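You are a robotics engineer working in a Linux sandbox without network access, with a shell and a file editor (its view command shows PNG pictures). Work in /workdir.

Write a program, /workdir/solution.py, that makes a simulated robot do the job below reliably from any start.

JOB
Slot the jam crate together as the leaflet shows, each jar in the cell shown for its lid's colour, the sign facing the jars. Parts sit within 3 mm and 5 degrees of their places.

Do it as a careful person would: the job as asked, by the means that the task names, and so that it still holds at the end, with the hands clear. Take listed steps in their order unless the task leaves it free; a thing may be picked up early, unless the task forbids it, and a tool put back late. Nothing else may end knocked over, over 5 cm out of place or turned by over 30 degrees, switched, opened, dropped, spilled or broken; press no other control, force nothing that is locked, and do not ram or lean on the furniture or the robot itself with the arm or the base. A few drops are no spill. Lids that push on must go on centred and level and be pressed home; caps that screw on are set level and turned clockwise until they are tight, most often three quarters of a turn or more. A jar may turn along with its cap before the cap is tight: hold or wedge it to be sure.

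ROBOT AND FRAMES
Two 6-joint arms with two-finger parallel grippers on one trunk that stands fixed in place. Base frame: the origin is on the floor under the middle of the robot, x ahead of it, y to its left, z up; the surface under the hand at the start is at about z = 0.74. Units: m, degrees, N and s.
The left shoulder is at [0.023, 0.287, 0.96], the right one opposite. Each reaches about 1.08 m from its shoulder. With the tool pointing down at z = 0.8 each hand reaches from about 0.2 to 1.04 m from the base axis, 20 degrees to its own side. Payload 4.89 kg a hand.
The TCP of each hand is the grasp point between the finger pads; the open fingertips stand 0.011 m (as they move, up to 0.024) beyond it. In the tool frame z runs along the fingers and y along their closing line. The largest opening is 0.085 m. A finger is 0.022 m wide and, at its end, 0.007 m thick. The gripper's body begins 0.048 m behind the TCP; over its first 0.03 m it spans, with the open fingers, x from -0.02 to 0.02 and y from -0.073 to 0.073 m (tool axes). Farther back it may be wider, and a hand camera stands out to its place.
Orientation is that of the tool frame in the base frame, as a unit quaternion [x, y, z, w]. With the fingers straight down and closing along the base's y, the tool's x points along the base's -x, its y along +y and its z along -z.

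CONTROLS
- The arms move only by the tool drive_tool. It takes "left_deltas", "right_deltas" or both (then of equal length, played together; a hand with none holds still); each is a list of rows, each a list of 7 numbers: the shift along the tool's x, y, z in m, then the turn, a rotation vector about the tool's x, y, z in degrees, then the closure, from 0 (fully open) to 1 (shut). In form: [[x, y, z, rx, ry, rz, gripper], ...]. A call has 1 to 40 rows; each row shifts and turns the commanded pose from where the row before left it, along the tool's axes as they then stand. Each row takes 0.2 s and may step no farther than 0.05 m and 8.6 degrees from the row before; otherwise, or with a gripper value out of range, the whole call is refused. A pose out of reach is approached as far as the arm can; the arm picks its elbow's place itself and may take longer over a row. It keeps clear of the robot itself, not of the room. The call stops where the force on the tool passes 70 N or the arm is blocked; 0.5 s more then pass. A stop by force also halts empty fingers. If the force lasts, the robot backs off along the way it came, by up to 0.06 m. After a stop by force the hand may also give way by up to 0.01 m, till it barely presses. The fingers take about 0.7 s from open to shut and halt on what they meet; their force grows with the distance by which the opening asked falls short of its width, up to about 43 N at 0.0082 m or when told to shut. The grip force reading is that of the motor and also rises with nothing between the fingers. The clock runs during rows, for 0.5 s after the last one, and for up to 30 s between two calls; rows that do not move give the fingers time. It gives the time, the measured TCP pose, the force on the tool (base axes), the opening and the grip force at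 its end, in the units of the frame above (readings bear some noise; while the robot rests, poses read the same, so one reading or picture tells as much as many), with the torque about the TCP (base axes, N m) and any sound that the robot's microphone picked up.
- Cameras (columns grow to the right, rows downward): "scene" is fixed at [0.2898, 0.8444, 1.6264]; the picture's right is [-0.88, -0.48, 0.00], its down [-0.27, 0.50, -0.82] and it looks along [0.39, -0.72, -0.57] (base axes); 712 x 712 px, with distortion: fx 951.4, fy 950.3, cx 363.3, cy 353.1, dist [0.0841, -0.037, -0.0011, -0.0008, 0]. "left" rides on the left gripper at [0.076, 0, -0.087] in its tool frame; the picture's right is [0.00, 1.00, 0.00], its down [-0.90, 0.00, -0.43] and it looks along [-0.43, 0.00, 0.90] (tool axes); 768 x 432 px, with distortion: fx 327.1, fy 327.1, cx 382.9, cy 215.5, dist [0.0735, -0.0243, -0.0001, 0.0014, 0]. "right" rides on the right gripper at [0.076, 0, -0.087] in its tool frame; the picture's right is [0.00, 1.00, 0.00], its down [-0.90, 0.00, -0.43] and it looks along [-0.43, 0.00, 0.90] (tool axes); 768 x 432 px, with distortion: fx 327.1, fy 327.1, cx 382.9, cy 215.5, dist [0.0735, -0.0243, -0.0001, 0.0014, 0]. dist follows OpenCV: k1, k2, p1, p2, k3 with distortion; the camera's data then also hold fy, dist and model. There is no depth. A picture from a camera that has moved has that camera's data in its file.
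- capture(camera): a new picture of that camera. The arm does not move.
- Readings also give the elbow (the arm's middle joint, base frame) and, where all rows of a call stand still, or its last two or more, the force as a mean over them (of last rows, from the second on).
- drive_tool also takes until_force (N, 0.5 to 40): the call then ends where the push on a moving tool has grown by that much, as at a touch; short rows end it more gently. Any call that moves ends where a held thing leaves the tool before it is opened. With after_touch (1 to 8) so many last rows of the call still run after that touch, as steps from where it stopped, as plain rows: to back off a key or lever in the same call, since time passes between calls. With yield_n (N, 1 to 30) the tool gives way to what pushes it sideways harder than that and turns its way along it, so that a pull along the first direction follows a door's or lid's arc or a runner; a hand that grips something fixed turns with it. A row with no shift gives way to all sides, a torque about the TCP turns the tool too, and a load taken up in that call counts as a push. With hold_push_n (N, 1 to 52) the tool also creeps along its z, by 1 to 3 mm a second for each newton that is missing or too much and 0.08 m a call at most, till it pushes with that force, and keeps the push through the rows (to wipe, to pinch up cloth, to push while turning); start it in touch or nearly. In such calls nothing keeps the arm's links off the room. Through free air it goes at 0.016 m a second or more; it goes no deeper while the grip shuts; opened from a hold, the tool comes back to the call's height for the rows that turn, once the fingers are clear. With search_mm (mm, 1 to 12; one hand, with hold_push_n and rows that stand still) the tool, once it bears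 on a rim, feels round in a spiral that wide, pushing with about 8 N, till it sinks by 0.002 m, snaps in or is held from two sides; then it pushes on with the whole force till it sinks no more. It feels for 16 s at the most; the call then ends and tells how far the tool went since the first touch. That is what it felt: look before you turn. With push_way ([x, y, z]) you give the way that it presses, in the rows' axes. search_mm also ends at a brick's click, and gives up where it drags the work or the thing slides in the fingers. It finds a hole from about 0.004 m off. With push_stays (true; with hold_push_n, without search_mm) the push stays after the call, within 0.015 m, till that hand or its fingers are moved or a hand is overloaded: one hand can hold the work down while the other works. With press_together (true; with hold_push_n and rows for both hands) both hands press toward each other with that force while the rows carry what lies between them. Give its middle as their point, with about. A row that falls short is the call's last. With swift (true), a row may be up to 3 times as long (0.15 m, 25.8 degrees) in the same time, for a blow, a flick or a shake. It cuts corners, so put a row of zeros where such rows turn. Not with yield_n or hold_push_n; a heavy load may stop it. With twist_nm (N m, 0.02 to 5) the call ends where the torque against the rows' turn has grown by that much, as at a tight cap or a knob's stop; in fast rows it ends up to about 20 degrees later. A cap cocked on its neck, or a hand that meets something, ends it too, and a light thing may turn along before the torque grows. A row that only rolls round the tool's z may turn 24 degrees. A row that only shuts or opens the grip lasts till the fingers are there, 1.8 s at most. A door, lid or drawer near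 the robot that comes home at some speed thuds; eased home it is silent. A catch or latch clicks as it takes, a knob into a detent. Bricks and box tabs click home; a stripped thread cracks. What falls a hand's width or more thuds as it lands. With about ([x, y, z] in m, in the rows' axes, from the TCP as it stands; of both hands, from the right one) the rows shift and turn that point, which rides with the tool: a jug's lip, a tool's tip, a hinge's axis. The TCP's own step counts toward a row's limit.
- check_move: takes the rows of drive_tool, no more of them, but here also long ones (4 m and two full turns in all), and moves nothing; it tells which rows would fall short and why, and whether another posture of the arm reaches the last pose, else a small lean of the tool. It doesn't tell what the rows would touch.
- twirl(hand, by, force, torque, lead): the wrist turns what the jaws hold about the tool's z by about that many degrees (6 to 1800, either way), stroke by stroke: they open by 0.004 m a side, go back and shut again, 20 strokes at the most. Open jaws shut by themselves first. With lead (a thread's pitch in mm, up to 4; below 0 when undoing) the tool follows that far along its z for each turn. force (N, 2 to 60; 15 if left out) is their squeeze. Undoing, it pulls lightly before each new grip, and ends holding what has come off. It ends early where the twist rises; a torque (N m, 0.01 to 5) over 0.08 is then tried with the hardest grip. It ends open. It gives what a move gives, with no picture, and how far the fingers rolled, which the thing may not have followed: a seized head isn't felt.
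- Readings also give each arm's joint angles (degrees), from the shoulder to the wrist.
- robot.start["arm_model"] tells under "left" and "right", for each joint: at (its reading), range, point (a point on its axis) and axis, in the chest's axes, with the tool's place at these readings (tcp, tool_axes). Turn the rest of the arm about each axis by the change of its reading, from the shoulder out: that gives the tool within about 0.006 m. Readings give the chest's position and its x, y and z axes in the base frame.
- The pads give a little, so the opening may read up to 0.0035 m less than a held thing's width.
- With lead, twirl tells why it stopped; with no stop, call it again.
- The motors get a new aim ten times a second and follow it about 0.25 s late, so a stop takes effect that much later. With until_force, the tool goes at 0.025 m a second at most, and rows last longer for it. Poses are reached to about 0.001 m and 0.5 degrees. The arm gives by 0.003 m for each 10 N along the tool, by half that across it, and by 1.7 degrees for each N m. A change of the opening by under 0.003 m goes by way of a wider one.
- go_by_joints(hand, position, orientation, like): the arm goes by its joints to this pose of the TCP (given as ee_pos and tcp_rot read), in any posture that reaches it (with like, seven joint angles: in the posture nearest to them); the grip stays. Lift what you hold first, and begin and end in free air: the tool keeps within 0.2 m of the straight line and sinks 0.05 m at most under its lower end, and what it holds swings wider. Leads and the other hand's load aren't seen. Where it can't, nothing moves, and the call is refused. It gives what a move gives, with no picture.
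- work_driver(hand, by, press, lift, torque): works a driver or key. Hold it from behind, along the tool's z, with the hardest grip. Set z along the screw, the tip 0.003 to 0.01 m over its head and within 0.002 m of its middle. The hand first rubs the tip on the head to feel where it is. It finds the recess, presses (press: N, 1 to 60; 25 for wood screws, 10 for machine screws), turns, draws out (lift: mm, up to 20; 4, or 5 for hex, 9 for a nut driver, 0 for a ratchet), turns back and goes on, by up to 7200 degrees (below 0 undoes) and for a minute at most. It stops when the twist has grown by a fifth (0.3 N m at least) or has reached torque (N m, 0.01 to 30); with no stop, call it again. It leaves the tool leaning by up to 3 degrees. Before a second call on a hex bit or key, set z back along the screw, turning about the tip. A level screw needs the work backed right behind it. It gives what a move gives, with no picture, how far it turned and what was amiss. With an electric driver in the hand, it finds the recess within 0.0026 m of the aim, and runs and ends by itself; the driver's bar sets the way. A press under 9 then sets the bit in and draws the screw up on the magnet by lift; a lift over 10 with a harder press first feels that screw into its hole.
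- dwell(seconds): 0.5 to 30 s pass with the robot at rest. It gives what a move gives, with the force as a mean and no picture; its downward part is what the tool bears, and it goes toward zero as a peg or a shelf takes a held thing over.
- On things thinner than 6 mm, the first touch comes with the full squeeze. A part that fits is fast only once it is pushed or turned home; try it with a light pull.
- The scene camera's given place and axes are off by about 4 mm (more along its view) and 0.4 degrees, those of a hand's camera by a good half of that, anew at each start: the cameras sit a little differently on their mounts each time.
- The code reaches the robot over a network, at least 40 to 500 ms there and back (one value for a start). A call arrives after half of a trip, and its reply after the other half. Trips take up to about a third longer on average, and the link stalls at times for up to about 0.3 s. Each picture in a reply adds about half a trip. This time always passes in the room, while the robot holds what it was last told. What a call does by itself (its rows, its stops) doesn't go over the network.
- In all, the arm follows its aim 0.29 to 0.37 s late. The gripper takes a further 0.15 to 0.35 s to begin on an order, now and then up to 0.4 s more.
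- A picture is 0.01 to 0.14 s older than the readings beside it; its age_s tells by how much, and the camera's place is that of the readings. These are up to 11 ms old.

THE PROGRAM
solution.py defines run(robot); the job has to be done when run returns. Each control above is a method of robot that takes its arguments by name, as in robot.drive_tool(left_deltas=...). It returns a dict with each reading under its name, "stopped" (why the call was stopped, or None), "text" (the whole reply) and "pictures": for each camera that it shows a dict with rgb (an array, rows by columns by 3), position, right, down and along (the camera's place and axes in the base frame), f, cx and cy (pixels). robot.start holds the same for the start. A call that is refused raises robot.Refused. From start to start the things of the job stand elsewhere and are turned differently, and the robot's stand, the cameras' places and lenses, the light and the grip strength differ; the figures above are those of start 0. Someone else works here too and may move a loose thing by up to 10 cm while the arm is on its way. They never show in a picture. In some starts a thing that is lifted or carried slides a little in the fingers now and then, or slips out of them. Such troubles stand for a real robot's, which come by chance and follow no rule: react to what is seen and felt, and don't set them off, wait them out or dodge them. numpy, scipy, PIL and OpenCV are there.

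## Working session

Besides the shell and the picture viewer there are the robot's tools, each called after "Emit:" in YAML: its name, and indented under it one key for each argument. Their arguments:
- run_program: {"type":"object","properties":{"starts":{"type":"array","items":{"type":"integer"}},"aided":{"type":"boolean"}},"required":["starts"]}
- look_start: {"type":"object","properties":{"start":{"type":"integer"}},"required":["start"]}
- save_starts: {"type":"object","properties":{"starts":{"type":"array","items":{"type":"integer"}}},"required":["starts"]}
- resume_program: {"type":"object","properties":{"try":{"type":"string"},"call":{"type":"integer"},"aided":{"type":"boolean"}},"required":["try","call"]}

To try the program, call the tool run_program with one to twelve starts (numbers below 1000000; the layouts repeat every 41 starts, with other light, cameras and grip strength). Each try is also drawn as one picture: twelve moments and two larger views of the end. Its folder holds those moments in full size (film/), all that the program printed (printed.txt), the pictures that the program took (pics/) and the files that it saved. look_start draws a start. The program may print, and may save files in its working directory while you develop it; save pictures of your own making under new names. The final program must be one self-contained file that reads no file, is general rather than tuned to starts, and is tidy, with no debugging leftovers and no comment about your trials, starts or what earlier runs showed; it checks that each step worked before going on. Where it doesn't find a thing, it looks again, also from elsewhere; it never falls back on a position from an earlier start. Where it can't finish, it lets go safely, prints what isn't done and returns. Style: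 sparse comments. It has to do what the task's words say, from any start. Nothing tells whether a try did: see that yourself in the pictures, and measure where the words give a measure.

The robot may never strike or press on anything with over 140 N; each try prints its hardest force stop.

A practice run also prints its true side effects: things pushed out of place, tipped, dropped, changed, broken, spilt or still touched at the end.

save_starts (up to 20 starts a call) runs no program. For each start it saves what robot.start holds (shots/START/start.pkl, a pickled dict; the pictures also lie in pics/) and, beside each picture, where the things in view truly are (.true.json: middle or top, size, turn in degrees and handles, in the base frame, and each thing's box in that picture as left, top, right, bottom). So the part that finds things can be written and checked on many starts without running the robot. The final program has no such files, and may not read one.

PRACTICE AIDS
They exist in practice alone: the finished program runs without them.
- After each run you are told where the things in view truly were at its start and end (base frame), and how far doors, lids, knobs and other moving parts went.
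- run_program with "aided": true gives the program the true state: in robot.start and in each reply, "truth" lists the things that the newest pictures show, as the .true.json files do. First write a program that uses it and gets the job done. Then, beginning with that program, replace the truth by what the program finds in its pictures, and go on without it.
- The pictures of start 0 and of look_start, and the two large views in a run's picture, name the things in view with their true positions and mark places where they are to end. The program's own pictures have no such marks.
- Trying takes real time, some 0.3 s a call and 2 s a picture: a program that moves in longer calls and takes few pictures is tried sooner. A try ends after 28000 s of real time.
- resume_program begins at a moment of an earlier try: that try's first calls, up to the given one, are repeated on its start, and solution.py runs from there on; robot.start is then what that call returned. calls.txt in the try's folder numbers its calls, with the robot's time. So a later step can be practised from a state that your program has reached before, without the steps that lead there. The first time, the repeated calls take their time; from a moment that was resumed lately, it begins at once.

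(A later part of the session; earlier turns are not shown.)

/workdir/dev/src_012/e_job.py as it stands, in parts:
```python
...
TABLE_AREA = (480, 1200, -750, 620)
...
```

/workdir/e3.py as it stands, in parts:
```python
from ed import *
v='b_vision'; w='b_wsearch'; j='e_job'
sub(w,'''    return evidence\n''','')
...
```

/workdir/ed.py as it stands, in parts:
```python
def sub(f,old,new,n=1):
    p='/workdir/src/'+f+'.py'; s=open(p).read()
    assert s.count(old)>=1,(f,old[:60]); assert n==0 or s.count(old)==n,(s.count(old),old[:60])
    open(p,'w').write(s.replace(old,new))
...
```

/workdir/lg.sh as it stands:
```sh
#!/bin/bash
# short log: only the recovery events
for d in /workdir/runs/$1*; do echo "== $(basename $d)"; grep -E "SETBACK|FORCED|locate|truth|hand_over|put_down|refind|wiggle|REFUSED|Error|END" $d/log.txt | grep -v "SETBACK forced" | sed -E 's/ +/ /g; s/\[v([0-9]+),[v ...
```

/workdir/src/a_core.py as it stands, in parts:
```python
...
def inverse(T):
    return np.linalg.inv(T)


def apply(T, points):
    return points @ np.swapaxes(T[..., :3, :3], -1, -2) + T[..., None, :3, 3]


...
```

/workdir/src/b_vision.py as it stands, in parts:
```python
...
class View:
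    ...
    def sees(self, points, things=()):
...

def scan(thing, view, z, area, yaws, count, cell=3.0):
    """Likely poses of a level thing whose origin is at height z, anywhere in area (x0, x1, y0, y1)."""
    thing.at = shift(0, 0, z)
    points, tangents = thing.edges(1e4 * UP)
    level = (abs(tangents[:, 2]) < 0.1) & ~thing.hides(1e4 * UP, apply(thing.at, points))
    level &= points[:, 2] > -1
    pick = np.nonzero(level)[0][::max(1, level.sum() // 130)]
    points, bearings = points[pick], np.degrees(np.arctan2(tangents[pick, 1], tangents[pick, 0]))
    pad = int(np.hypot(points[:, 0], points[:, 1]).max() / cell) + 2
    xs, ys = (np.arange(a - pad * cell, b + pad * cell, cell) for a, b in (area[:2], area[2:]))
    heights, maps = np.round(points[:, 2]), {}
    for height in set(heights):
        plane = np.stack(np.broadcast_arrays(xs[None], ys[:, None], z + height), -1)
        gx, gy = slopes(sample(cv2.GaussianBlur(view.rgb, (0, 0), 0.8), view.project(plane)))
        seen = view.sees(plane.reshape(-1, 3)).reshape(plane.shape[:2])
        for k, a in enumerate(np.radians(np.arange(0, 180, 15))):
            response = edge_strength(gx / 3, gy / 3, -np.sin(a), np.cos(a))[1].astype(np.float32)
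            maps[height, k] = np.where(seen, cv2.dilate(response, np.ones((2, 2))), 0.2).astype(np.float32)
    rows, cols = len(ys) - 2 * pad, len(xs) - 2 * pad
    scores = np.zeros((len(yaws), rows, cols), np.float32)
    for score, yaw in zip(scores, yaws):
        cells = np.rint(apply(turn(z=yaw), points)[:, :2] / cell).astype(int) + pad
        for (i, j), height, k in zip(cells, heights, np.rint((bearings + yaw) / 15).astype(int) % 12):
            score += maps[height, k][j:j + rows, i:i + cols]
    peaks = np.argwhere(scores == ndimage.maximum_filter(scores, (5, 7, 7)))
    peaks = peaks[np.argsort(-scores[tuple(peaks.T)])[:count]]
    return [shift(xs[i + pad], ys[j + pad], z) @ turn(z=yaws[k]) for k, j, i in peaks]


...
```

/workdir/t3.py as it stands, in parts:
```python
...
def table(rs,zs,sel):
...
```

Emit:
run_program:
  starts: [96,56,57,58,60,61]

```text
start 96: the program ran to its end; ended at 137 s after 56 calls; force stops 0; side effects: none; picture: runs/014_start96/film.png
truly, at the start (base frame, m): jam crate base middle [0.888, 0.149, 0.746], turned 175.0 degrees; crate end middle [0.724, 0.4, 0.773], turned -90.0 degrees; short divider middle [0.796, 0.4, 0.773], turned -90.0 degrees; short divider middle [0.832, 0.4, 0.773], turned -90.0 degrees; crate end middle [0.76, 0.4, 0.773], turned -90.0 degrees; crate side middle [0.868, 0.4, 0.768], turned -90.0 degrees; long divider middle [0.94, 0.4, 0.768], turned -90.0 degrees; crate side middle [0.904, 0.4, 0.768], turned -90.0 degrees; crate sign middle [0.976, 0.4, 0.817], turned -90.0 degrees; strawberry taster jar middle [0.908, -0.051, 0.784], turned -154.0 degrees; apricot taster jar middle [0.696, 0.076, 0.778], turned -124.0 degrees; lemon curd taster jar middle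 [0.78, -0.086, 0.786], turned -23.0 degrees; gooseberry taster jar middle [0.789, -0.348, 0.782], turned -29.0 degrees; bilberry taster jar middle [0.875, -0.201, 0.786], turned -63.0 degrees; damson taster jar middle [1.108, -0.296, 0.778], turned -64.0 degrees; crate panel stand middle [0.85, 0.4, 0.753], turned -90.0 degrees
truly, at the end (base frame, m): jam crate base middle [0.888, 0.149, 0.746], turned 175.0 degrees; crate end middle [0.724, 0.4, 0.773], turned -90.0 degrees; short divider middle [0.796, 0.4, 0.773], turned -90.0 degrees; short divider middle [0.832, 0.4, 0.773], turned -90.0 degrees; crate end middle [0.76, 0.4, 0.773], turned -90.0 degrees; crate side middle [0.868, 0.4, 0.768], turned -90.0 degrees; long divider middle [0.94, 0.4, 0.768], turned -90.0 degrees; crate side middle [0.904, 0.4, 0.768], turned -90.0 degrees; crate sign middle [0.976, 0.4, 0.817], turned -90.0 degrees; strawberry taster jar middle [0.908, -0.051, 0.784], turned -154.0 degrees; apricot taster jar middle [0.696, 0.076, 0.778], turned -124.0 degrees; lemon curd taster jar middle [0.78, -0.086, 0.786], turned -23.0 degrees; gooseberry taster jar middle [0.789, -0.348, 0.782], turned -29.0 degrees; bilberry taster jar middle [0.875, -0.201, 0.786], turned -63.0 degrees; damson taster jar middle [1.108, -0.296, 0.778], turned -64.0 degrees
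Stopped: the base and the rack of panels could not be made out.
Not in place: end, end, short divider, short divider, side, side, long divider, sign, red jar, orange jar, yellow jar, green jar, blue jar, purple jar
t 136.6 pics 27 setbacks 3

start 56: the program ran to its end; ended at 881 s after 363 calls; force stops 0; side effects: none; picture: runs/014_start56/film.png
truly, at the start (base frame, m): jam crate base middle [0.813, -0.007, 0.746], turned -89.0 degrees; crate end middle [0.674, 0.25, 0.773], turned -90.0 degrees; short divider middle [0.746, 0.25, 0.773], turned -90.0 degrees; short divider middle [0.782, 0.25, 0.773], turned -90.0 degrees; crate end middle [0.71, 0.25, 0.773], turned -90.0 degrees; crate side middle [0.818, 0.25, 0.768], turned -90.0 degrees; long divider middle [0.89, 0.25, 0.768], turned -90.0 degrees; crate side middle [0.854, 0.25, 0.768], turned -90.0 degrees; crate sign middle [0.926, 0.25, 0.817], turned -90.0 degrees; strawberry taster jar middle [0.841, -0.386, 0.786], turned 125.0 degrees; apricot taster jar middle [0.74, -0.552, 0.778], turned 44.0 degrees; lemon curd taster jar middle [0.902, -0.534, 0.778], turned 161.0 degrees; gooseberry taster jar middle [0.653, -0.244, 0.778], turned 131.0 degrees; bilberry taster jar middle [0.625, -0.34, 0.778], turned 3.0 degrees; damson taster jar middle [0.632, -0.153, 0.778], turned 84.0 degrees; crate panel stand middle [0.8, 0.25, 0.753], turned -90.0 degrees
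truly, at the end (base frame, m): jam crate base middle [0.803, -0.007, 0.746], turned -89.0 degrees; crate end middle [0.789, 0.092, 0.766], turned 1.0 degrees; short divider middle [0.792, -0.04, 0.766], turned 1.0 degrees; short divider middle [0.79, 0.026, 0.766], turned 1.0 degrees; crate end middle [0.794, -0.106, 0.766], turned 1.0 degrees; crate side middle [0.726, -0.009, 0.772], turned -89.0 degrees; long divider middle [0.791, -0.007, 0.772], turned -89.0 degrees; crate side middle [0.857, -0.006, 0.772], turned -89.0 degrees; crate sign middle [0.885, -0.005, 0.81], turned -89.0 degrees; strawberry taster jar middle [0.758, 0.058, 0.79], turned 156.0 degrees; apricot taster jar middle [0.759, -0.008, 0.79], turned 91.0 degrees; lemon curd taster jar middle [0.76, -0.072, 0.79], turned -168.0 degrees; gooseberry taster jar middle [0.822, 0.06, 0.79], turned 148.0 degrees; bilberry taster jar middle [0.824, -0.007, 0.79], turned 20.0 degrees; damson taster jar middle [0.826, -0.072, 0.79], turned 86.0 degrees; orange t-shirt middle [0.721, 0.511, 0.751], its own corners (two of the hem, then the upper outer ends) [[0.84, 0.535, 0.753], [0.838, 0.469, 0.749], [0.752, 0.441, 0.749], [0.753, 0.584, 0.751]], the middle of its top edge [0.846, 0.514, 0.748], 27% lying open
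The crate is assembled and filled, and its sign is up.
t 881.3 pics 117 setbacks 1

start 57: the program ran to its end; ended at 831 s after 363 calls; force stops 0; side effects: none; picture: runs/014_start57/film.png
truly, at the start (base frame, m): jam crate base middle [0.818, 0.129, 0.746], turned -98.0 degrees; crate end middle [0.674, 0.4, 0.773], turned -90.0 degrees; short divider middle [0.746, 0.4, 0.773], turned -90.0 degrees; short divider middle [0.782, 0.4, 0.773], turned -90.0 degrees; crate end middle [0.71, 0.4, 0.773], turned -90.0 degrees; crate side middle [0.818, 0.4, 0.768], turned -90.0 degrees; long divider middle [0.89, 0.4, 0.768], turned -90.0 degrees; crate side middle [0.854, 0.4, 0.768], turned -90.0 degrees; crate sign middle [0.926, 0.4, 0.817], turned -90.0 degrees; strawberry taster jar middle [0.791, -0.22, 0.786], turned -21.0 degrees; apricot taster jar middle [0.636, -0.006, 0.778], turned 132.0 degrees; lemon curd taster jar middle [1.015, -0.287, 0.778], turned 20.0 degrees; gooseberry taster jar middle [0.721, -0.294, 0.786], turned -104.0 degrees; bilberry taster jar middle [0.641, -0.109, 0.778], turned 109.0 degrees; damson taster jar middle [0.73, -0.078, 0.786], turned 110.0 degrees; crate panel stand middle [0.8, 0.4, 0.753], turned -90.0 degrees
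truly, at the end (base frame, m): jam crate base middle [0.799, 0.128, 0.746], turned -97.0 degrees; crate end middle [0.799, 0.228, 0.766], turned 173.0 degrees; short divider middle [0.784, 0.097, 0.766], turned 173.0 degrees; short divider middle [0.791, 0.162, 0.766], turned 173.0 degrees; crate end middle [0.776, 0.031, 0.766], turned 173.0 degrees; crate side middle [0.722, 0.137, 0.772], turned -97.0 degrees; long divider middle [0.788, 0.129, 0.772], turned -97.0 degrees; crate side middle [0.853, 0.122, 0.772], turned -96.0 degrees; crate sign middle [0.881, 0.119, 0.81], turned -97.0 degrees; strawberry taster jar middle [0.762, 0.198, 0.79], turned -72.0 degrees; apricot taster jar middle [0.755, 0.134, 0.79], turned 140.0 degrees; lemon curd taster jar middle [0.747, 0.068, 0.79], turned 44.0 degrees; gooseberry taster jar middle [0.829, 0.192, 0.79], turned -66.0 degrees; bilberry taster jar middle [0.821, 0.126, 0.79], turned 57.0 degrees; damson taster jar middle [0.813, 0.061, 0.79], turned 119.0 degrees
The crate is assembled and filled, and its sign is up.
t 831.2 pics 119 setbacks 1

start 58: the program ran to its end; ended at 900 s after 386 calls; force stops 0; side effects: none; picture: runs/014_start58/film.png
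truly, at the start (base frame, m): jam crate base middle [0.825, -0.051, 0.746], turned -99.0 degrees; crate end middle [0.674, 0.25, 0.773], turned -90.0 degrees; short divider middle [0.746, 0.25, 0.773], turned -90.0 degrees; short divider middle [0.782, 0.25, 0.773], turned -90.0 degrees; crate end middle [0.71, 0.25, 0.773], turned -90.0 degrees; crate side middle [0.818, 0.25, 0.768], turned -90.0 degrees; long divider middle [0.89, 0.25, 0.768], turned -90.0 degrees; crate side middle [0.854, 0.25, 0.768], turned -90.0 degrees; crate sign middle [0.926, 0.25, 0.817], turned -90.0 degrees; strawberry taster jar middle [0.906, -0.556, 0.778], turned -99.0 degrees; apricot taster jar middle [0.757, -0.323, 0.786], turned -64.0 degrees; lemon curd taster jar middle [0.893, -0.35, 0.786], turned -19.0 degrees; gooseberry taster jar middle [1.003, -0.343, 0.778], turned 36.0 degrees; bilberry taster jar middle [0.636, -0.158, 0.778], turned -105.0 degrees; damson taster jar middle [0.671, -0.358, 0.778], turned -18.0 degrees; crate panel stand middle [0.8, 0.25, 0.753], turned -90.0 degrees
truly, at the end (base frame, m): jam crate base middle [0.768, -0.05, 0.746], turned -99.0 degrees; crate end middle [0.771, 0.049, 0.766], turned -9.0 degrees; short divider middle [0.752, -0.081, 0.766], turned -9.0 degrees; short divider middle [0.761, -0.016, 0.766], turned -9.0 degrees; crate end middle [0.742, -0.147, 0.766], turned -9.0 degrees; crate side middle [0.691, -0.039, 0.772], turned -99.0 degrees; long divider middle [0.756, -0.049, 0.772], turned -98.0 degrees; crate side middle [0.822, -0.059, 0.772], turned -98.0 degrees; crate sign middle [0.849, -0.063, 0.81], turned -99.0 degrees; strawberry taster jar middle [0.734, 0.022, 0.79], turned -62.0 degrees; apricot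 taster jar middle [0.724, -0.043, 0.79], turned -41.0 degrees; lemon curd taster jar middle [0.715, -0.108, 0.79], turned -3.0 degrees; gooseberry taster jar middle [0.799, 0.011, 0.79], turned 57.0 degrees; bilberry taster jar middle [0.79, -0.054, 0.79], turned -97.0 degrees; damson taster jar middle [0.779, -0.118, 0.79], turned 3.0 degrees; orange t-shirt middle [0.721, 0.511, 0.751], its own corners (two of the hem, then the upper outer ends) [[0.84, 0.535, 0.753], [0.838, 0.469, 0.749], [0.752, 0.441, 0.749], [0.753, 0.584, 0.751]], the middle of its top edge [0.846, 0.514, 0.748], 27% lying open
The crate is assembled and filled, and its sign is up.
t 899.6 pics 121 setbacks 1

start 60: the program ran to its end; ended at 701 s after 359 calls; force stops 0; side effects: none; picture: runs/014_start60/film.png
truly, at the start (base frame, m): jam crate base middle [0.718, 0.06, 0.746], turned 6.0 degrees; crate end middle [0.674, 0.35, 0.773], turned -90.0 degrees; short divider middle [0.746, 0.35, 0.773], turned -90.0 degrees; short divider middle [0.782, 0.35, 0.773], turned -90.0 degrees; crate end middle [0.71, 0.35, 0.773], turned -90.0 degrees; crate side middle [0.818, 0.35, 0.768], turned -90.0 degrees; long divider middle [0.89, 0.35, 0.768], turned -90.0 degrees; crate side middle [0.854, 0.35, 0.768], turned -90.0 degrees; crate sign middle [0.926, 0.35, 0.817], turned -90.0 degrees; strawberry taster jar middle [0.938, -0.249, 0.778], turned 72.0 degrees; apricot taster jar middle [0.899, 0.062, 0.778], turned -82.0 degrees; lemon curd taster jar middle [0.727, -0.123, 0.786], turned 159.0 degrees; gooseberry taster jar middle [0.852, -0.239, 0.786], turned 25.0 degrees; bilberry taster jar middle [0.642, -0.3, 0.778], turned 164.0 degrees;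 damson taster jar middle [0.814, -0.432, 0.778], turned 15.0 degrees; crate panel stand middle [0.8, 0.35, 0.753], turned -90.0 degrees
truly, at the end (base frame, m): jam crate base middle [0.718, 0.06, 0.746], turned 6.0 degrees; crate end middle [0.62, 0.038, 0.766], turned -84.0 degrees; short divider middle [0.751, 0.051, 0.766], turned -84.0 degrees; short divider middle [0.686, 0.045, 0.766], turned -84.0 degrees; crate end middle [0.817, 0.058, 0.766], turned -84.0 degrees; crate side middle [0.725, -0.018, 0.772], turned -174.0 degrees; long divider middle [0.719, 0.048, 0.772], turned -174.0 degrees; crate side middle [0.712, 0.113, 0.772], turned -174.0 degrees; crate sign middle [0.71, 0.142, 0.81], turned 6.0 degrees; strawberry taster jar middle [0.657, 0.009, 0.79], turned 94.0 degrees; apricot taster jar middle [0.723, 0.016, 0.79], turned -76.0 degrees; lemon curd taster jar middle [0.787, 0.021, 0.79], turned 165.0 degrees; gooseberry taster jar middle [0.65, 0.075, 0.79], turned 46.0 degrees; bilberry taster jar middle [0.715, 0.081, 0.79], turned -158.0 degrees; damson taster jar middle [0.781, 0.086, 0.79], turned 50.0 degrees; orange t-shirt middle [0.721, 0.611, 0.751], its own corners (two of the hem, then the upper outer ends) [[0.84, 0.635, 0.753], [0.838, 0.569, 0.749], [0.752, 0.541, 0.749], [0.753, 0.684, 0.751]], the middle of its top edge [0.846, 0.614, 0.748], 27% lying open
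The crate is assembled and filled, and its sign is up.
t 701.3 pics 115 setbacks 0

start 61: the program ran to its end; ended at 735 s after 342 calls; force stops 0; side effects: none; picture: runs/014_start61/film.png
truly, at the start (base frame, m): jam crate base middle [0.819, 0.01, 0.746], turned -88.0 degrees; crate end middle [0.674, 0.303, 0.773], turned -89.0 degrees; short divider middle [0.746, 0.304, 0.773], turned -89.0 degrees; short divider middle [0.782, 0.304, 0.773], turned -89.0 degrees; crate end middle [0.71, 0.304, 0.773], turned -89.0 degrees; crate side middle [0.818, 0.305, 0.768], turned -89.0 degrees; long divider middle [0.89, 0.306, 0.768], turned -89.0 degrees; crate side middle [0.854, 0.305, 0.768], turned -89.0 degrees; crate sign middle [0.926, 0.306, 0.817], turned -89.0 degrees; strawberry taster jar middle [0.911, -0.218, 0.783], turned -78.0 degrees; apricot taster jar middle [0.755, -0.496, 0.778], turned -148.0 degrees; lemon curd taster jar middle [0.777, -0.381, 0.786], turned 23.0 degrees; gooseberry taster jar middle [0.64, -0.121, 0.778], turned -116.0 degrees; bilberry taster jar middle [0.893, -0.375, 0.786], turned 92.0 degrees; damson taster jar middle [0.956, -0.48, 0.778], turned -161.0 degrees; crate panel stand middle [0.8, 0.305, 0.753], turned -89.0 degrees
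truly, at the end (base frame, m): jam crate base middle [0.818, 0.019, 0.746], turned -88.0 degrees; crate end middle [0.803, 0.118, 0.766], turned -178.0 degrees; short divider middle [0.807, -0.014, 0.766], turned -178.0 degrees; short divider middle [0.805, 0.052, 0.766], turned -178.0 degrees; crate end middle [0.809, -0.08, 0.766], turned -178.0 degrees; crate side middle [0.74, 0.017, 0.772], turned -88.0 degrees; long divider middle [0.807, 0.019, 0.772], turned -88.0 degrees; crate side middle [0.872, 0.021, 0.772], turned 92.0 degrees; crate sign middle [0.901, 0.021, 0.81], turned -88.0 degrees; strawberry taster jar middle [0.77, 0.084, 0.79], turned -61.0 degrees; apricot taster jar middle [0.774, 0.018, 0.79], turned -116.0 degrees; lemon curd taster jar middle [0.776, -0.048, 0.79], turned 56.0 degrees; gooseberry taster jar middle [0.837, 0.085, 0.79], turned -144.0 degrees; bilberry taster jar middle [0.84, 0.02, 0.79], turned 124.0 degrees; damson taster jar middle [0.841, -0.046, 0.79], turned -129.0 degrees; orange t-shirt middle [0.721, 0.561, 0.751], its own corners (two of the hem, then the upper outer ends) [[0.84, 0.585, 0.753], [0.838, 0.519, 0.749], [0.752, 0.491, 0.749], [0.753, 0.634, 0.751]], the middle of its top edge [0.846, 0.564, 0.748], 27% lying open
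The crate is assembled and filled, and its sign is up.
t 734.9 pics 110 setbacks 0
```

```bash
cd /workdir; ./lg.sh 014; cat runs/014_start96/log.txt | cut -c1-220 | head -60; cat sv.py
```

```text
== 014_start56
 1  297 695.8 SETBACK the yellow jar is not where it was
 1  310 728.1 locate yellow jar v96.. True q0.73 [ 810.9 -545.5 778.5] tilt 0.3 pitch -0.0 head 0
 1  363 881.3 END cpu 68 pics 117
== 014_start57
 1  19 47.0 SETBACK the camera of the left hand could not be calibrated
 1  69 178.8 wiggle left hand [-0.1 -1. 0. ]
 1  363 831.2 END cpu 66 pics 119
== 014_start58
 1  90 217.6 wiggle left hand [0.1 1. 0. ]
 1  318 719.2 SETBACK the yellow jar slipped out
 1  331 746.3 locate yellow jar v100.. True q0.66 [ 786.4 -274.3 786.2] tilt 0.3 pitch 0.1 head 0
 1  386 899.6 END cpu 72 pics 121
== 014_start60
 1  359 701.3 END cpu 61 pics 115
== 014_start61
 1  342 734.9 END cpu 62 pics 110
== 014_start96
 3  19 44.8 SETBACK the camera of the left hand could not be calibrated
 1  56 136.6 END cpu 26 pics 27
   0    0.0 survey 1130
   5   16.4  tune left hand
  15   36.0   calib False [ 0.6 -1.8 -0.2] [-0.47, -0.32, -0.0] [786.  396.1 752. ] -89.94 [16, 14, 9, 9, 7]
  19   44.8   calib False [ -2.7   2.4 -11.9] [0.59, 1.02, -0.05] [780.2 399.8 752. ] -89.63 [12, 14, 11, 13, 9, 16, 24]
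  19   44.8   SETBACK the camera of the left hand could not be calibrated
  19   44.8 survey 1080
  23   58.9  tune left hand
  33   78.6   calib False [ -4.6   2.9 -10.4] [0.75, 0.19, 0.42] [787.5 396.4 752. ] -90.58 [17, 7, 12, 15, 35]
  37   87.4   calib False [-3.4 -3.2  2.9] [-0.66, 0.5, 0.81] [779.9 409.7 752. ] -90.49 [13, 11, 8, 16, 9, 10, 9]
  37   87.4   SETBACK the camera of the left hand could not be calibrated
  37   87.4 survey 1160
  41  102.3  tune left hand
  51  122.5   calib False [-1.2 -0.5  2.7] [0.04, 0.63, -0.02] [794.6 398.1 752. ] -89.81 [20, 13, 21, 13, 4]
  55  131.4   calib False [-5.5 -0.1 -0.4] [-0.16, 1.64, -2.17] [794.  397.7 752. ] -87.15 [19, 20, 18, 9, 8, 20, 14]
  55  131.4   SETBACK the camera of the left hand could not be calibrated
  56  136.6 END cpu 26 pics 27
from off import *
run=sys.argv[1]; ims=[]; sc=float(os.environ.get('SC',1))
for n in sys.argv[2:]:
    raw=n.endswith('r'); v=lv(run,int(n.rstrip('r'))); T=[] if raw else things_of(v)
    im=draw(v,T,scale=sc); cv2.putText(im,n,(5,20),0,.7,(255,255,0),2); ims.append(im)
sheet(ims,2 if sc<=1 else 1)
```

View /workdir/runs/014_start96/film.png

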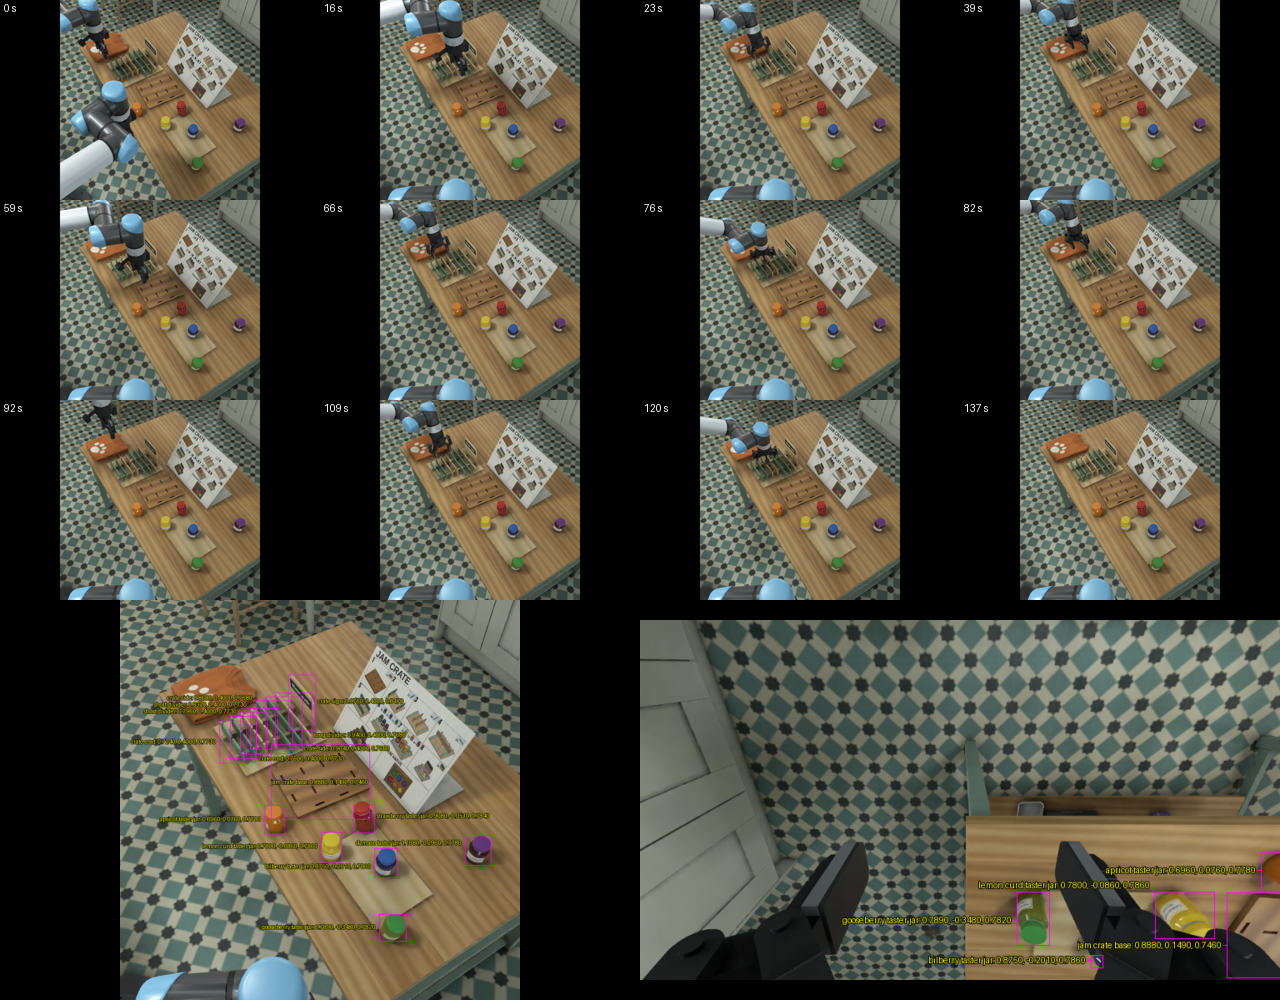

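```bash
cd /workdir; cat off.py; cat t18.py; head -12 runs/014_start57/log.txt | cut -c1-200; python sv.py 014_start96 0r 1r 9r 10r
```

```text
import sys,pickle,time,json,glob,os
for _p in sorted(glob.glob('/workdir/src/[a-y]_*.py')): exec(compile(open(_p).read(),_p,'exec'))
np.set_printoptions(precision=2,suppress=True,linewidth=170)
CAM=pose((76,0,-87),np.array([[0,1,0],[-np.cos(np.radians(25.5)),0,-np.sin(np.radians(25.5))],[-np.sin(np.radians(25.5)),0,np.cos(np.radians(25.5))]]).T)
class H:
    def __init__(s,opening=85): s.mount=np.eye(4); s.opening=opening; s.at=np.eye(4)
def mkview(p,h=None,opening=85):
    h=h or H(); h.opening=opening
    u,_,v=np.linalg.svd(np.array([p[k] for k in('right','down','along')],float).T)
    h.at=pose(1000*np.array(p['position']),u@v)@inverse(CAM)
    return View(p,h)
def load(run,n,h=None,opening=85):
    r=pickle.load(open(f'/workdir/runs/{run}/{n}.pkl','rb')); v=mkview(list(r['pictures'].values())[0],h,opening); v.truth=r.get('truth'); return v
def truth(i):
    th={}
    for c in ('scene','left','right'):
        for t in json.load(open(f'/workdir/shots/{i}/pics/000_{c}.true.json'))['things']:
            th[(t['name'],tuple(t['centre']))]=t
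    return list(th.values())
def shot(i,side):
    s=pickle.load(open(f'/workdir/shots/{i}/start.pkl','rb')); return mkview(s['pictures'][side])
def draw(view,things,others=(),scale=1,crop=None,col=(255,0,255),balls=False):
    im=cv2.resize(view.rgb,None,fx=scale,fy=scale,interpolation=cv2.INTER_CUBIC)
    for t in things:
        _,px,n=edge_probes(t,view,[o for o in list(things)+list(others) if o is not t])
        for p in (px+.5)*scale-.5: cv2.circle(im,(int(p[0]*16),int(p[1]*16)),14,col,-1,cv2.LINE_AA,4)
    if balls:
        for c,r in zip(*view.fingers):
            d=np.linalg.norm(c-view.at[:3,3]); p=view.project(c[None])[0]*scale
            cv2.circle(im,(int(p[0]),int(p[1])),int(r/d*327*scale),(0,255,255),1)
    if crop is not None:
        c,w,h=crop; p=view.project(np.array(c,float)[None])[0]*scale
        im=cv2.getRectSubPix(im,(w,h),(float(np.clip(round(p[0]),0,im.shape[1]-1))+.5,float(np.clip(round(p[1]),0,im.shape[0]-1))+.5))
    return im
def sheet(ims,cols,name='a'):
    ims=list(ims)
    while len(ims)%cols: ims.append(ims[0]*0)
    cv2.imwrite('/workdir/view/'+name+'.png',np.vstack([np.hstack(ims[j:j+cols]) for j in range(0,len(ims),cols)])[...,::-1])
def tb(t): return shift(*np.array(t['centre'])*1000)@turn(z=t['yaw'])
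def named(T,n): return [t for t in T if t['name']==n]
KINDS=['cross']*4+['long']*3+['sign']
def full_rack(at):
    r=make_rack(); r.at=at; ps=[Panel(str(i),k) for i,k in enumerate(KINDS)]
    for p,y in zip(ps,SLOTS): p.at=at@shift(0,y,p.depth)
    return r,ps
def rdir(run): return sorted(glob.glob(f'/workdir/runs/{run}*'))[-1]
def lv(run,n,h=None):
    d=pickle.load(open(f'{rdir(run)}/v{n}.pkl','rb')); v=View.__new__(View); v.__dict__.update(d)
    v.rgb=cv2.imdecode(d['png'],1); v.slopes=slopes(v.rgb)
    if h is None: h=H(); h.mount=d['mount']
    v.hand=h; return v
def things_of(v,lost=False):
    out=[]
    for n,k,at,l in v.world:
        if at is None or (l and not lost): continue
        t={'base':make_base,'rack':make_rack,'board':lambda:slab("board",-130,130,-90,90,8)}.get(n,lambda:Jar(n.split()[0]) if k=='jar' else Panel(n,k))()
        t.at=at; t.lost=False; out.append(t)
    return out
exec(open('/workdir/t6.py').read().split("if __name__")[0])
import off
for d in sorted(glob.glob('runs/01[13]*')):
    run=d[5:]; i=int(run.split('start')[1])%41
    J,r=world(i); true={j.colour:j.at for j in J.jars}
    V=[lv(run,n) for n in range(min(22,len(glob.glob(d+'/v*.pkl'))))]
    L=[v for v in V if v.side=='left']; hl=H(); hl.mount=L[-1].mount if len(V)<15 else [v for v in L if v.n<12][-1].mount
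    O=[v for v in V if abs(v.hands[v.side=='right'][0][2,3]-1130)<4 and v.hands[v.side=='right'][0][2,2]<-0.999]
    for v in O:
        if v.side=='left': v.hand=hl
    nl=sum(v.side=='left' for v in O)
    if len(O)<nl+3: continue
    for k in range(nl+3,len(O)+1):
        J.overviews=O[:k]; t=time.time(); J.spot_jars()
        if not any(j.lost for j in J.jars): break
    th=J.things(*J.hands)
    print(run,k,len(O),'%.1fs'%(time.time()-t),*['%s:'%j.colour[0]+('LOST' if j.lost else '%.0f q%.2f t%.2f'%(np.linalg.norm((j.at-true[j.colour])[:3,3]) if true[j.colour] is not None else -1,match(j,O[:k],th),lid_tint(j,O[:k],th)[j.colour])) for j in J.jars],sep=' | ')
   0    0.0 survey 1130
   5   16.5  tune left hand
  15   37.5   calib False [-2.8 -1.1 -0.8] [-0.15, 0.88, -0.46] [803.  384.1 752. ] -179.07 [22, 13, 12, 14, 8]
  19   47.0   calib False [-1.7  2.9 -1.4] [0.5, 0.15, 0.53] [802.6 384.1 752. ] -178.7 [20, 14, 14, 25, 13, 20, 18]
  19   47.0   SETBACK the camera of the left hand could not be calibrated
  19   47.0 survey 1080
  23   61.2  tune left hand
  33   84.5   calib True [ 1.8  0.3 -1.5] [-0.03, 0.09, -0.01] [807.1 130.8 752. ] -97.33 [80, 71, 78, 75, 69]
  33   84.5     sight rack [v9,v10] q0.70 [-2.6 -0.1  0. ] [0.  0.  0.5] @ [800.1 399.8 748. ] tilt 0.0
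  35   90.3     sight rack [v16] q0.77 [0.6 0.7 0. ] [ 0.  0. -0.] @ [800.8 399.1 748. ] tilt 0.0
  41  102.2  tune right hand
  52  130.7   calib True [ 0.1  0.1 -0.7] [-0.19, -0.1, 0.05] [806.2 131.2 752. ] -97.35 [69, 70, 66, 73, 66]
```

View /workdir/view/a.png

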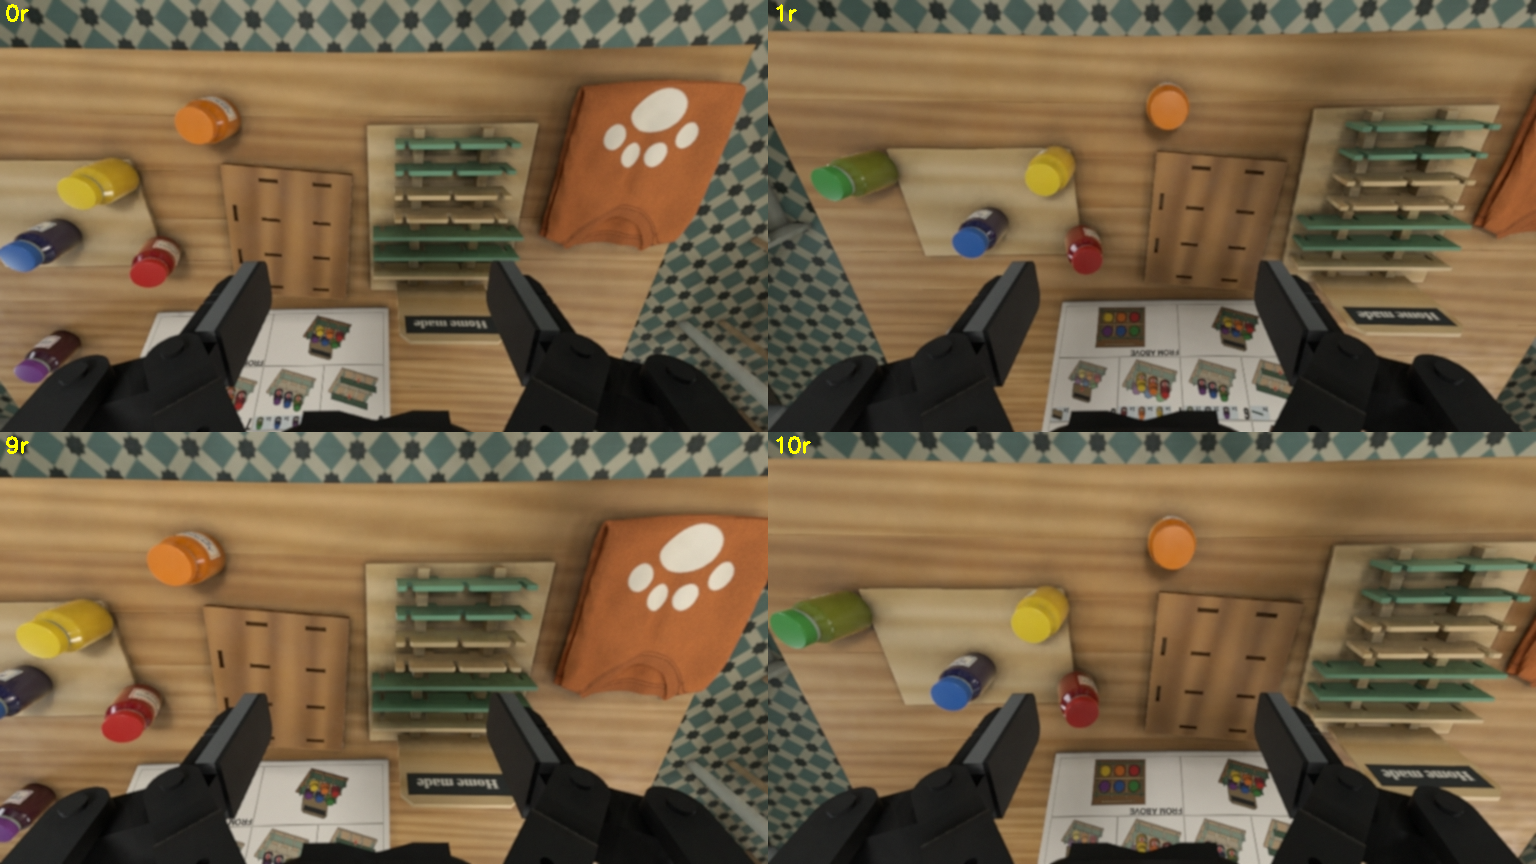

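```bash
cd /workdir; cat t6.py; cat ed.py; ls runs | tr '\n' ' '
```

```text
from off import *
COL=dict(str='red',apr='orange',lem='yellow',goo='green',bil='blue',dam='purple')
class Rb:
    Refused=KeyError
def world(i,job=None):
    r=Rb(); r.start=pickle.load(open(f'/workdir/shots/{i}/start.pkl','rb')); J=Job(r); T=truth(i)
    J.base.at=tb(named(T,'jam crate base')[0])@shift(0,-11.5,6); s=tb(named(T,'crate sign')[0]); J.rack.at=s@shift(0,-126,-69)
    for p,y in zip(J.panels,SLOTS): p.at=J.rack.at@shift(0,y,p.depth)
    b=named(T,'taster jar board'); J.board.at=tb(b[0])@shift(z=4) if b else shift(J.rack.at[0,3]+5,J.rack.at[1,3]-590,748)@turn(z=-90)
    for t in T:
        if t['name'].endswith('jar'):
            j=[j for j in J.jars if j.colour==COL[t['name'][:3]]][0]; j.at=shift(*np.array(t['centre'])*1000+[0,0,38]); j.lost=False
    return J,r
def d(G): 
    if G[1] is None: return 'NONE'
    return '%.0f'%G[0]
if __name__=='__main__':
  for i in range(41):
    t=time.time(); J,r=world(i); ch,js=J.better_stand(); st=ch@J.base.at
    L,R=J.hands; sg=J.panels[7]; hs=J.hands
    near = 1 if np.dot(J.base.at[:2, 0], L.home[:2, 3] - [400, 0] - J.base.at[:2, 3]) > 0 else -1
    out=[d(best_grip(L,J.panels[0],J.grips['cross'],J.base.at@cross_seat(99*near),J.things(J.panels[0],*hs),55))]
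    J.base.at=st
    for j in js: j.lost=True
    out.append(d(best_grip(L,J.panels[1],J.grips['cross'],st@cross_seat(-99*near),J.things(*J.panels[:2],*hs),55)))
    for p,u in zip(J.panels[:4],(-99,-33,33,99)): p.at=st@cross_seat(u)[0]
    G=best_grip(L,sg,J.grips['sign'],J.rack.at@shift(0,SLOTS[0],138)[None],J.things(sg,*hs),115); out.append('S'+d(G)); sg.at=J.rack.at@shift(0,SLOTS[0],138)
    for p,v in zip([J.panels[k] for k in(6,4,5)],(0,-66,66)):
        out.append(d(best_grip(L,p,J.grips['long'],st@long_seat(v),J.things(p,*hs),55))); p.at=st@long_seat(v)[0]
    by={j.colour:j for j in J.jars}
    for row in(0,1):
        for c in(2,1,0):
            j=by[PLAN[row][c]]
            if not j.lost: out.append('j'+d(best_grip(R,j,J.grips['jar'],st@cell_seat(row,c),J.things(j,*hs),55)))
            j.at=st@cell_seat(row,c)[0]; j.lost=False
    out.append('S'+d(best_grip(L,sg,J.grips['sign'],st@SIGN_SEAT,J.things(sg,*hs),55)))
    print(i,ch[:2,3],len(js),*out,'%.1fs'%(time.time()-t),r.start['chest position'][2],r.start['left_ee_pos'][2],r.start['right_ee_pos'][2])
def sub(f,old,new,n=1):
    p='/workdir/src/'+f+'.py'; s=open(p).read()
    assert s.count(old)>=1,(f,old[:60]); assert n==0 or s.count(old)==n,(s.count(old),old[:60])
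    open(p,'w').write(s.replace(old,new))
def span(f,start,end,new):
    p='/workdir/src/'+f+'.py'; s=open(p).read(); a=s.index(start); b=s.index(end,a+1) if end else len(s)
    open(p,'w').write(s[:a]+new+s[b:])
004_start7 005_start7 006_start0 006_start1 006_start2 006_start3 006_start4 006_start5 007_start7 008_start11 008_start14 008_start2 008_start3 008_start6 008_start7 008_start8 008_start9 009_start4 010_start4 011_start0 011_start13 011_start2 011_start3 011_start6 011_start7 011_start8 011_start9 012_start13 012_start3 012_start8 012_start9 013_start51 013_start53 013_start55 013_start59 013_start63 013_start67 013_start70 013_start80 014_start56 014_start57 014_start58 014_start60 014_start61 014_start96 
```

```bash
cd /workdir; cp -r src dev/src_014; cat > e4.py <<'EOF'
from ed import *
sub('b_vision','''def scan(thing, view, z, area, yaws, count, cell=3.0):
    """Likely poses of a level thing whose origin is at height z, anywhere in area (x0, x1, y0, y1)."""''','''def scan(thing, view, z, yaws, count, things=(), cell=3.0):
    """Likely poses of a level thing whose origin is at height z, anywhere on the table."""''')
sub('b_vision','''for a, b in (area[:2], area[2:]))''','''for a, b in (TABLE_AREA[:2], TABLE_AREA[2:]))''')
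sub('b_vision','''        seen = view.sees(plane.reshape(-1, 3)).reshape(plane.shape[:2])
''','''        seen = view.sees(plane.reshape(-1, 3)).reshape(plane.shape[:2])
        for other in things:
            seen &= ~((abs(apply(inverse(other.at), plane) - other.skin.mean(0)) < np.ptp(other.skin, axis=0) / 2)[..., :2]).all(-1)
''')
EOF
grep -n "scan(\|TABLE_AREA\|\.spot(" src/*.py t*.py
```

```text
src/b_vision.py:187:def scan(thing, view, z, area, yaws, count, cell=3.0):
src/b_wsearch.py:89:        lids = np.array(scan(Jar(""), view, TABLE + 80, TABLE_AREA, [0], 1200, 2.5))
src/e_job.py:5:TABLE_AREA = (480, 1200, -750, 620)
src/e_job.py:86:        poses = scan(thing, view, z, TABLE_AREA, yaws, 6)
src/e_job.py:118:                    self.spot(thing, z, view, 0.42, np.arange(0, 360, 3))
src/e_job.py:133:                self.spot(self.board, TABLE + 8, view, 0.4, np.arange(0, 180, 3))
src/e_job.py:227:            self.spot(group, z, self.overview(hand, x + dx, y + dy), 0.36, np.arange(0, 360, 3))
src/e_job.py:558:        x, y = grid(np.arange(*TABLE_AREA[:2], 10), np.arange(*TABLE_AREA[2:], 10))
t1.py:3:b=make_base(); t=time.time(); c=scan(b,vs[0],752,(560,1000,-250,300),np.arange(0,360,3),5); print(time.time()-t,[(T[:2,3],heading(T)) for T in c])
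t5.py:5:    cands=[(T,v) for v in views for T in scan(Jar('red'),v,820,AREA,[0],120,2.5)]
```

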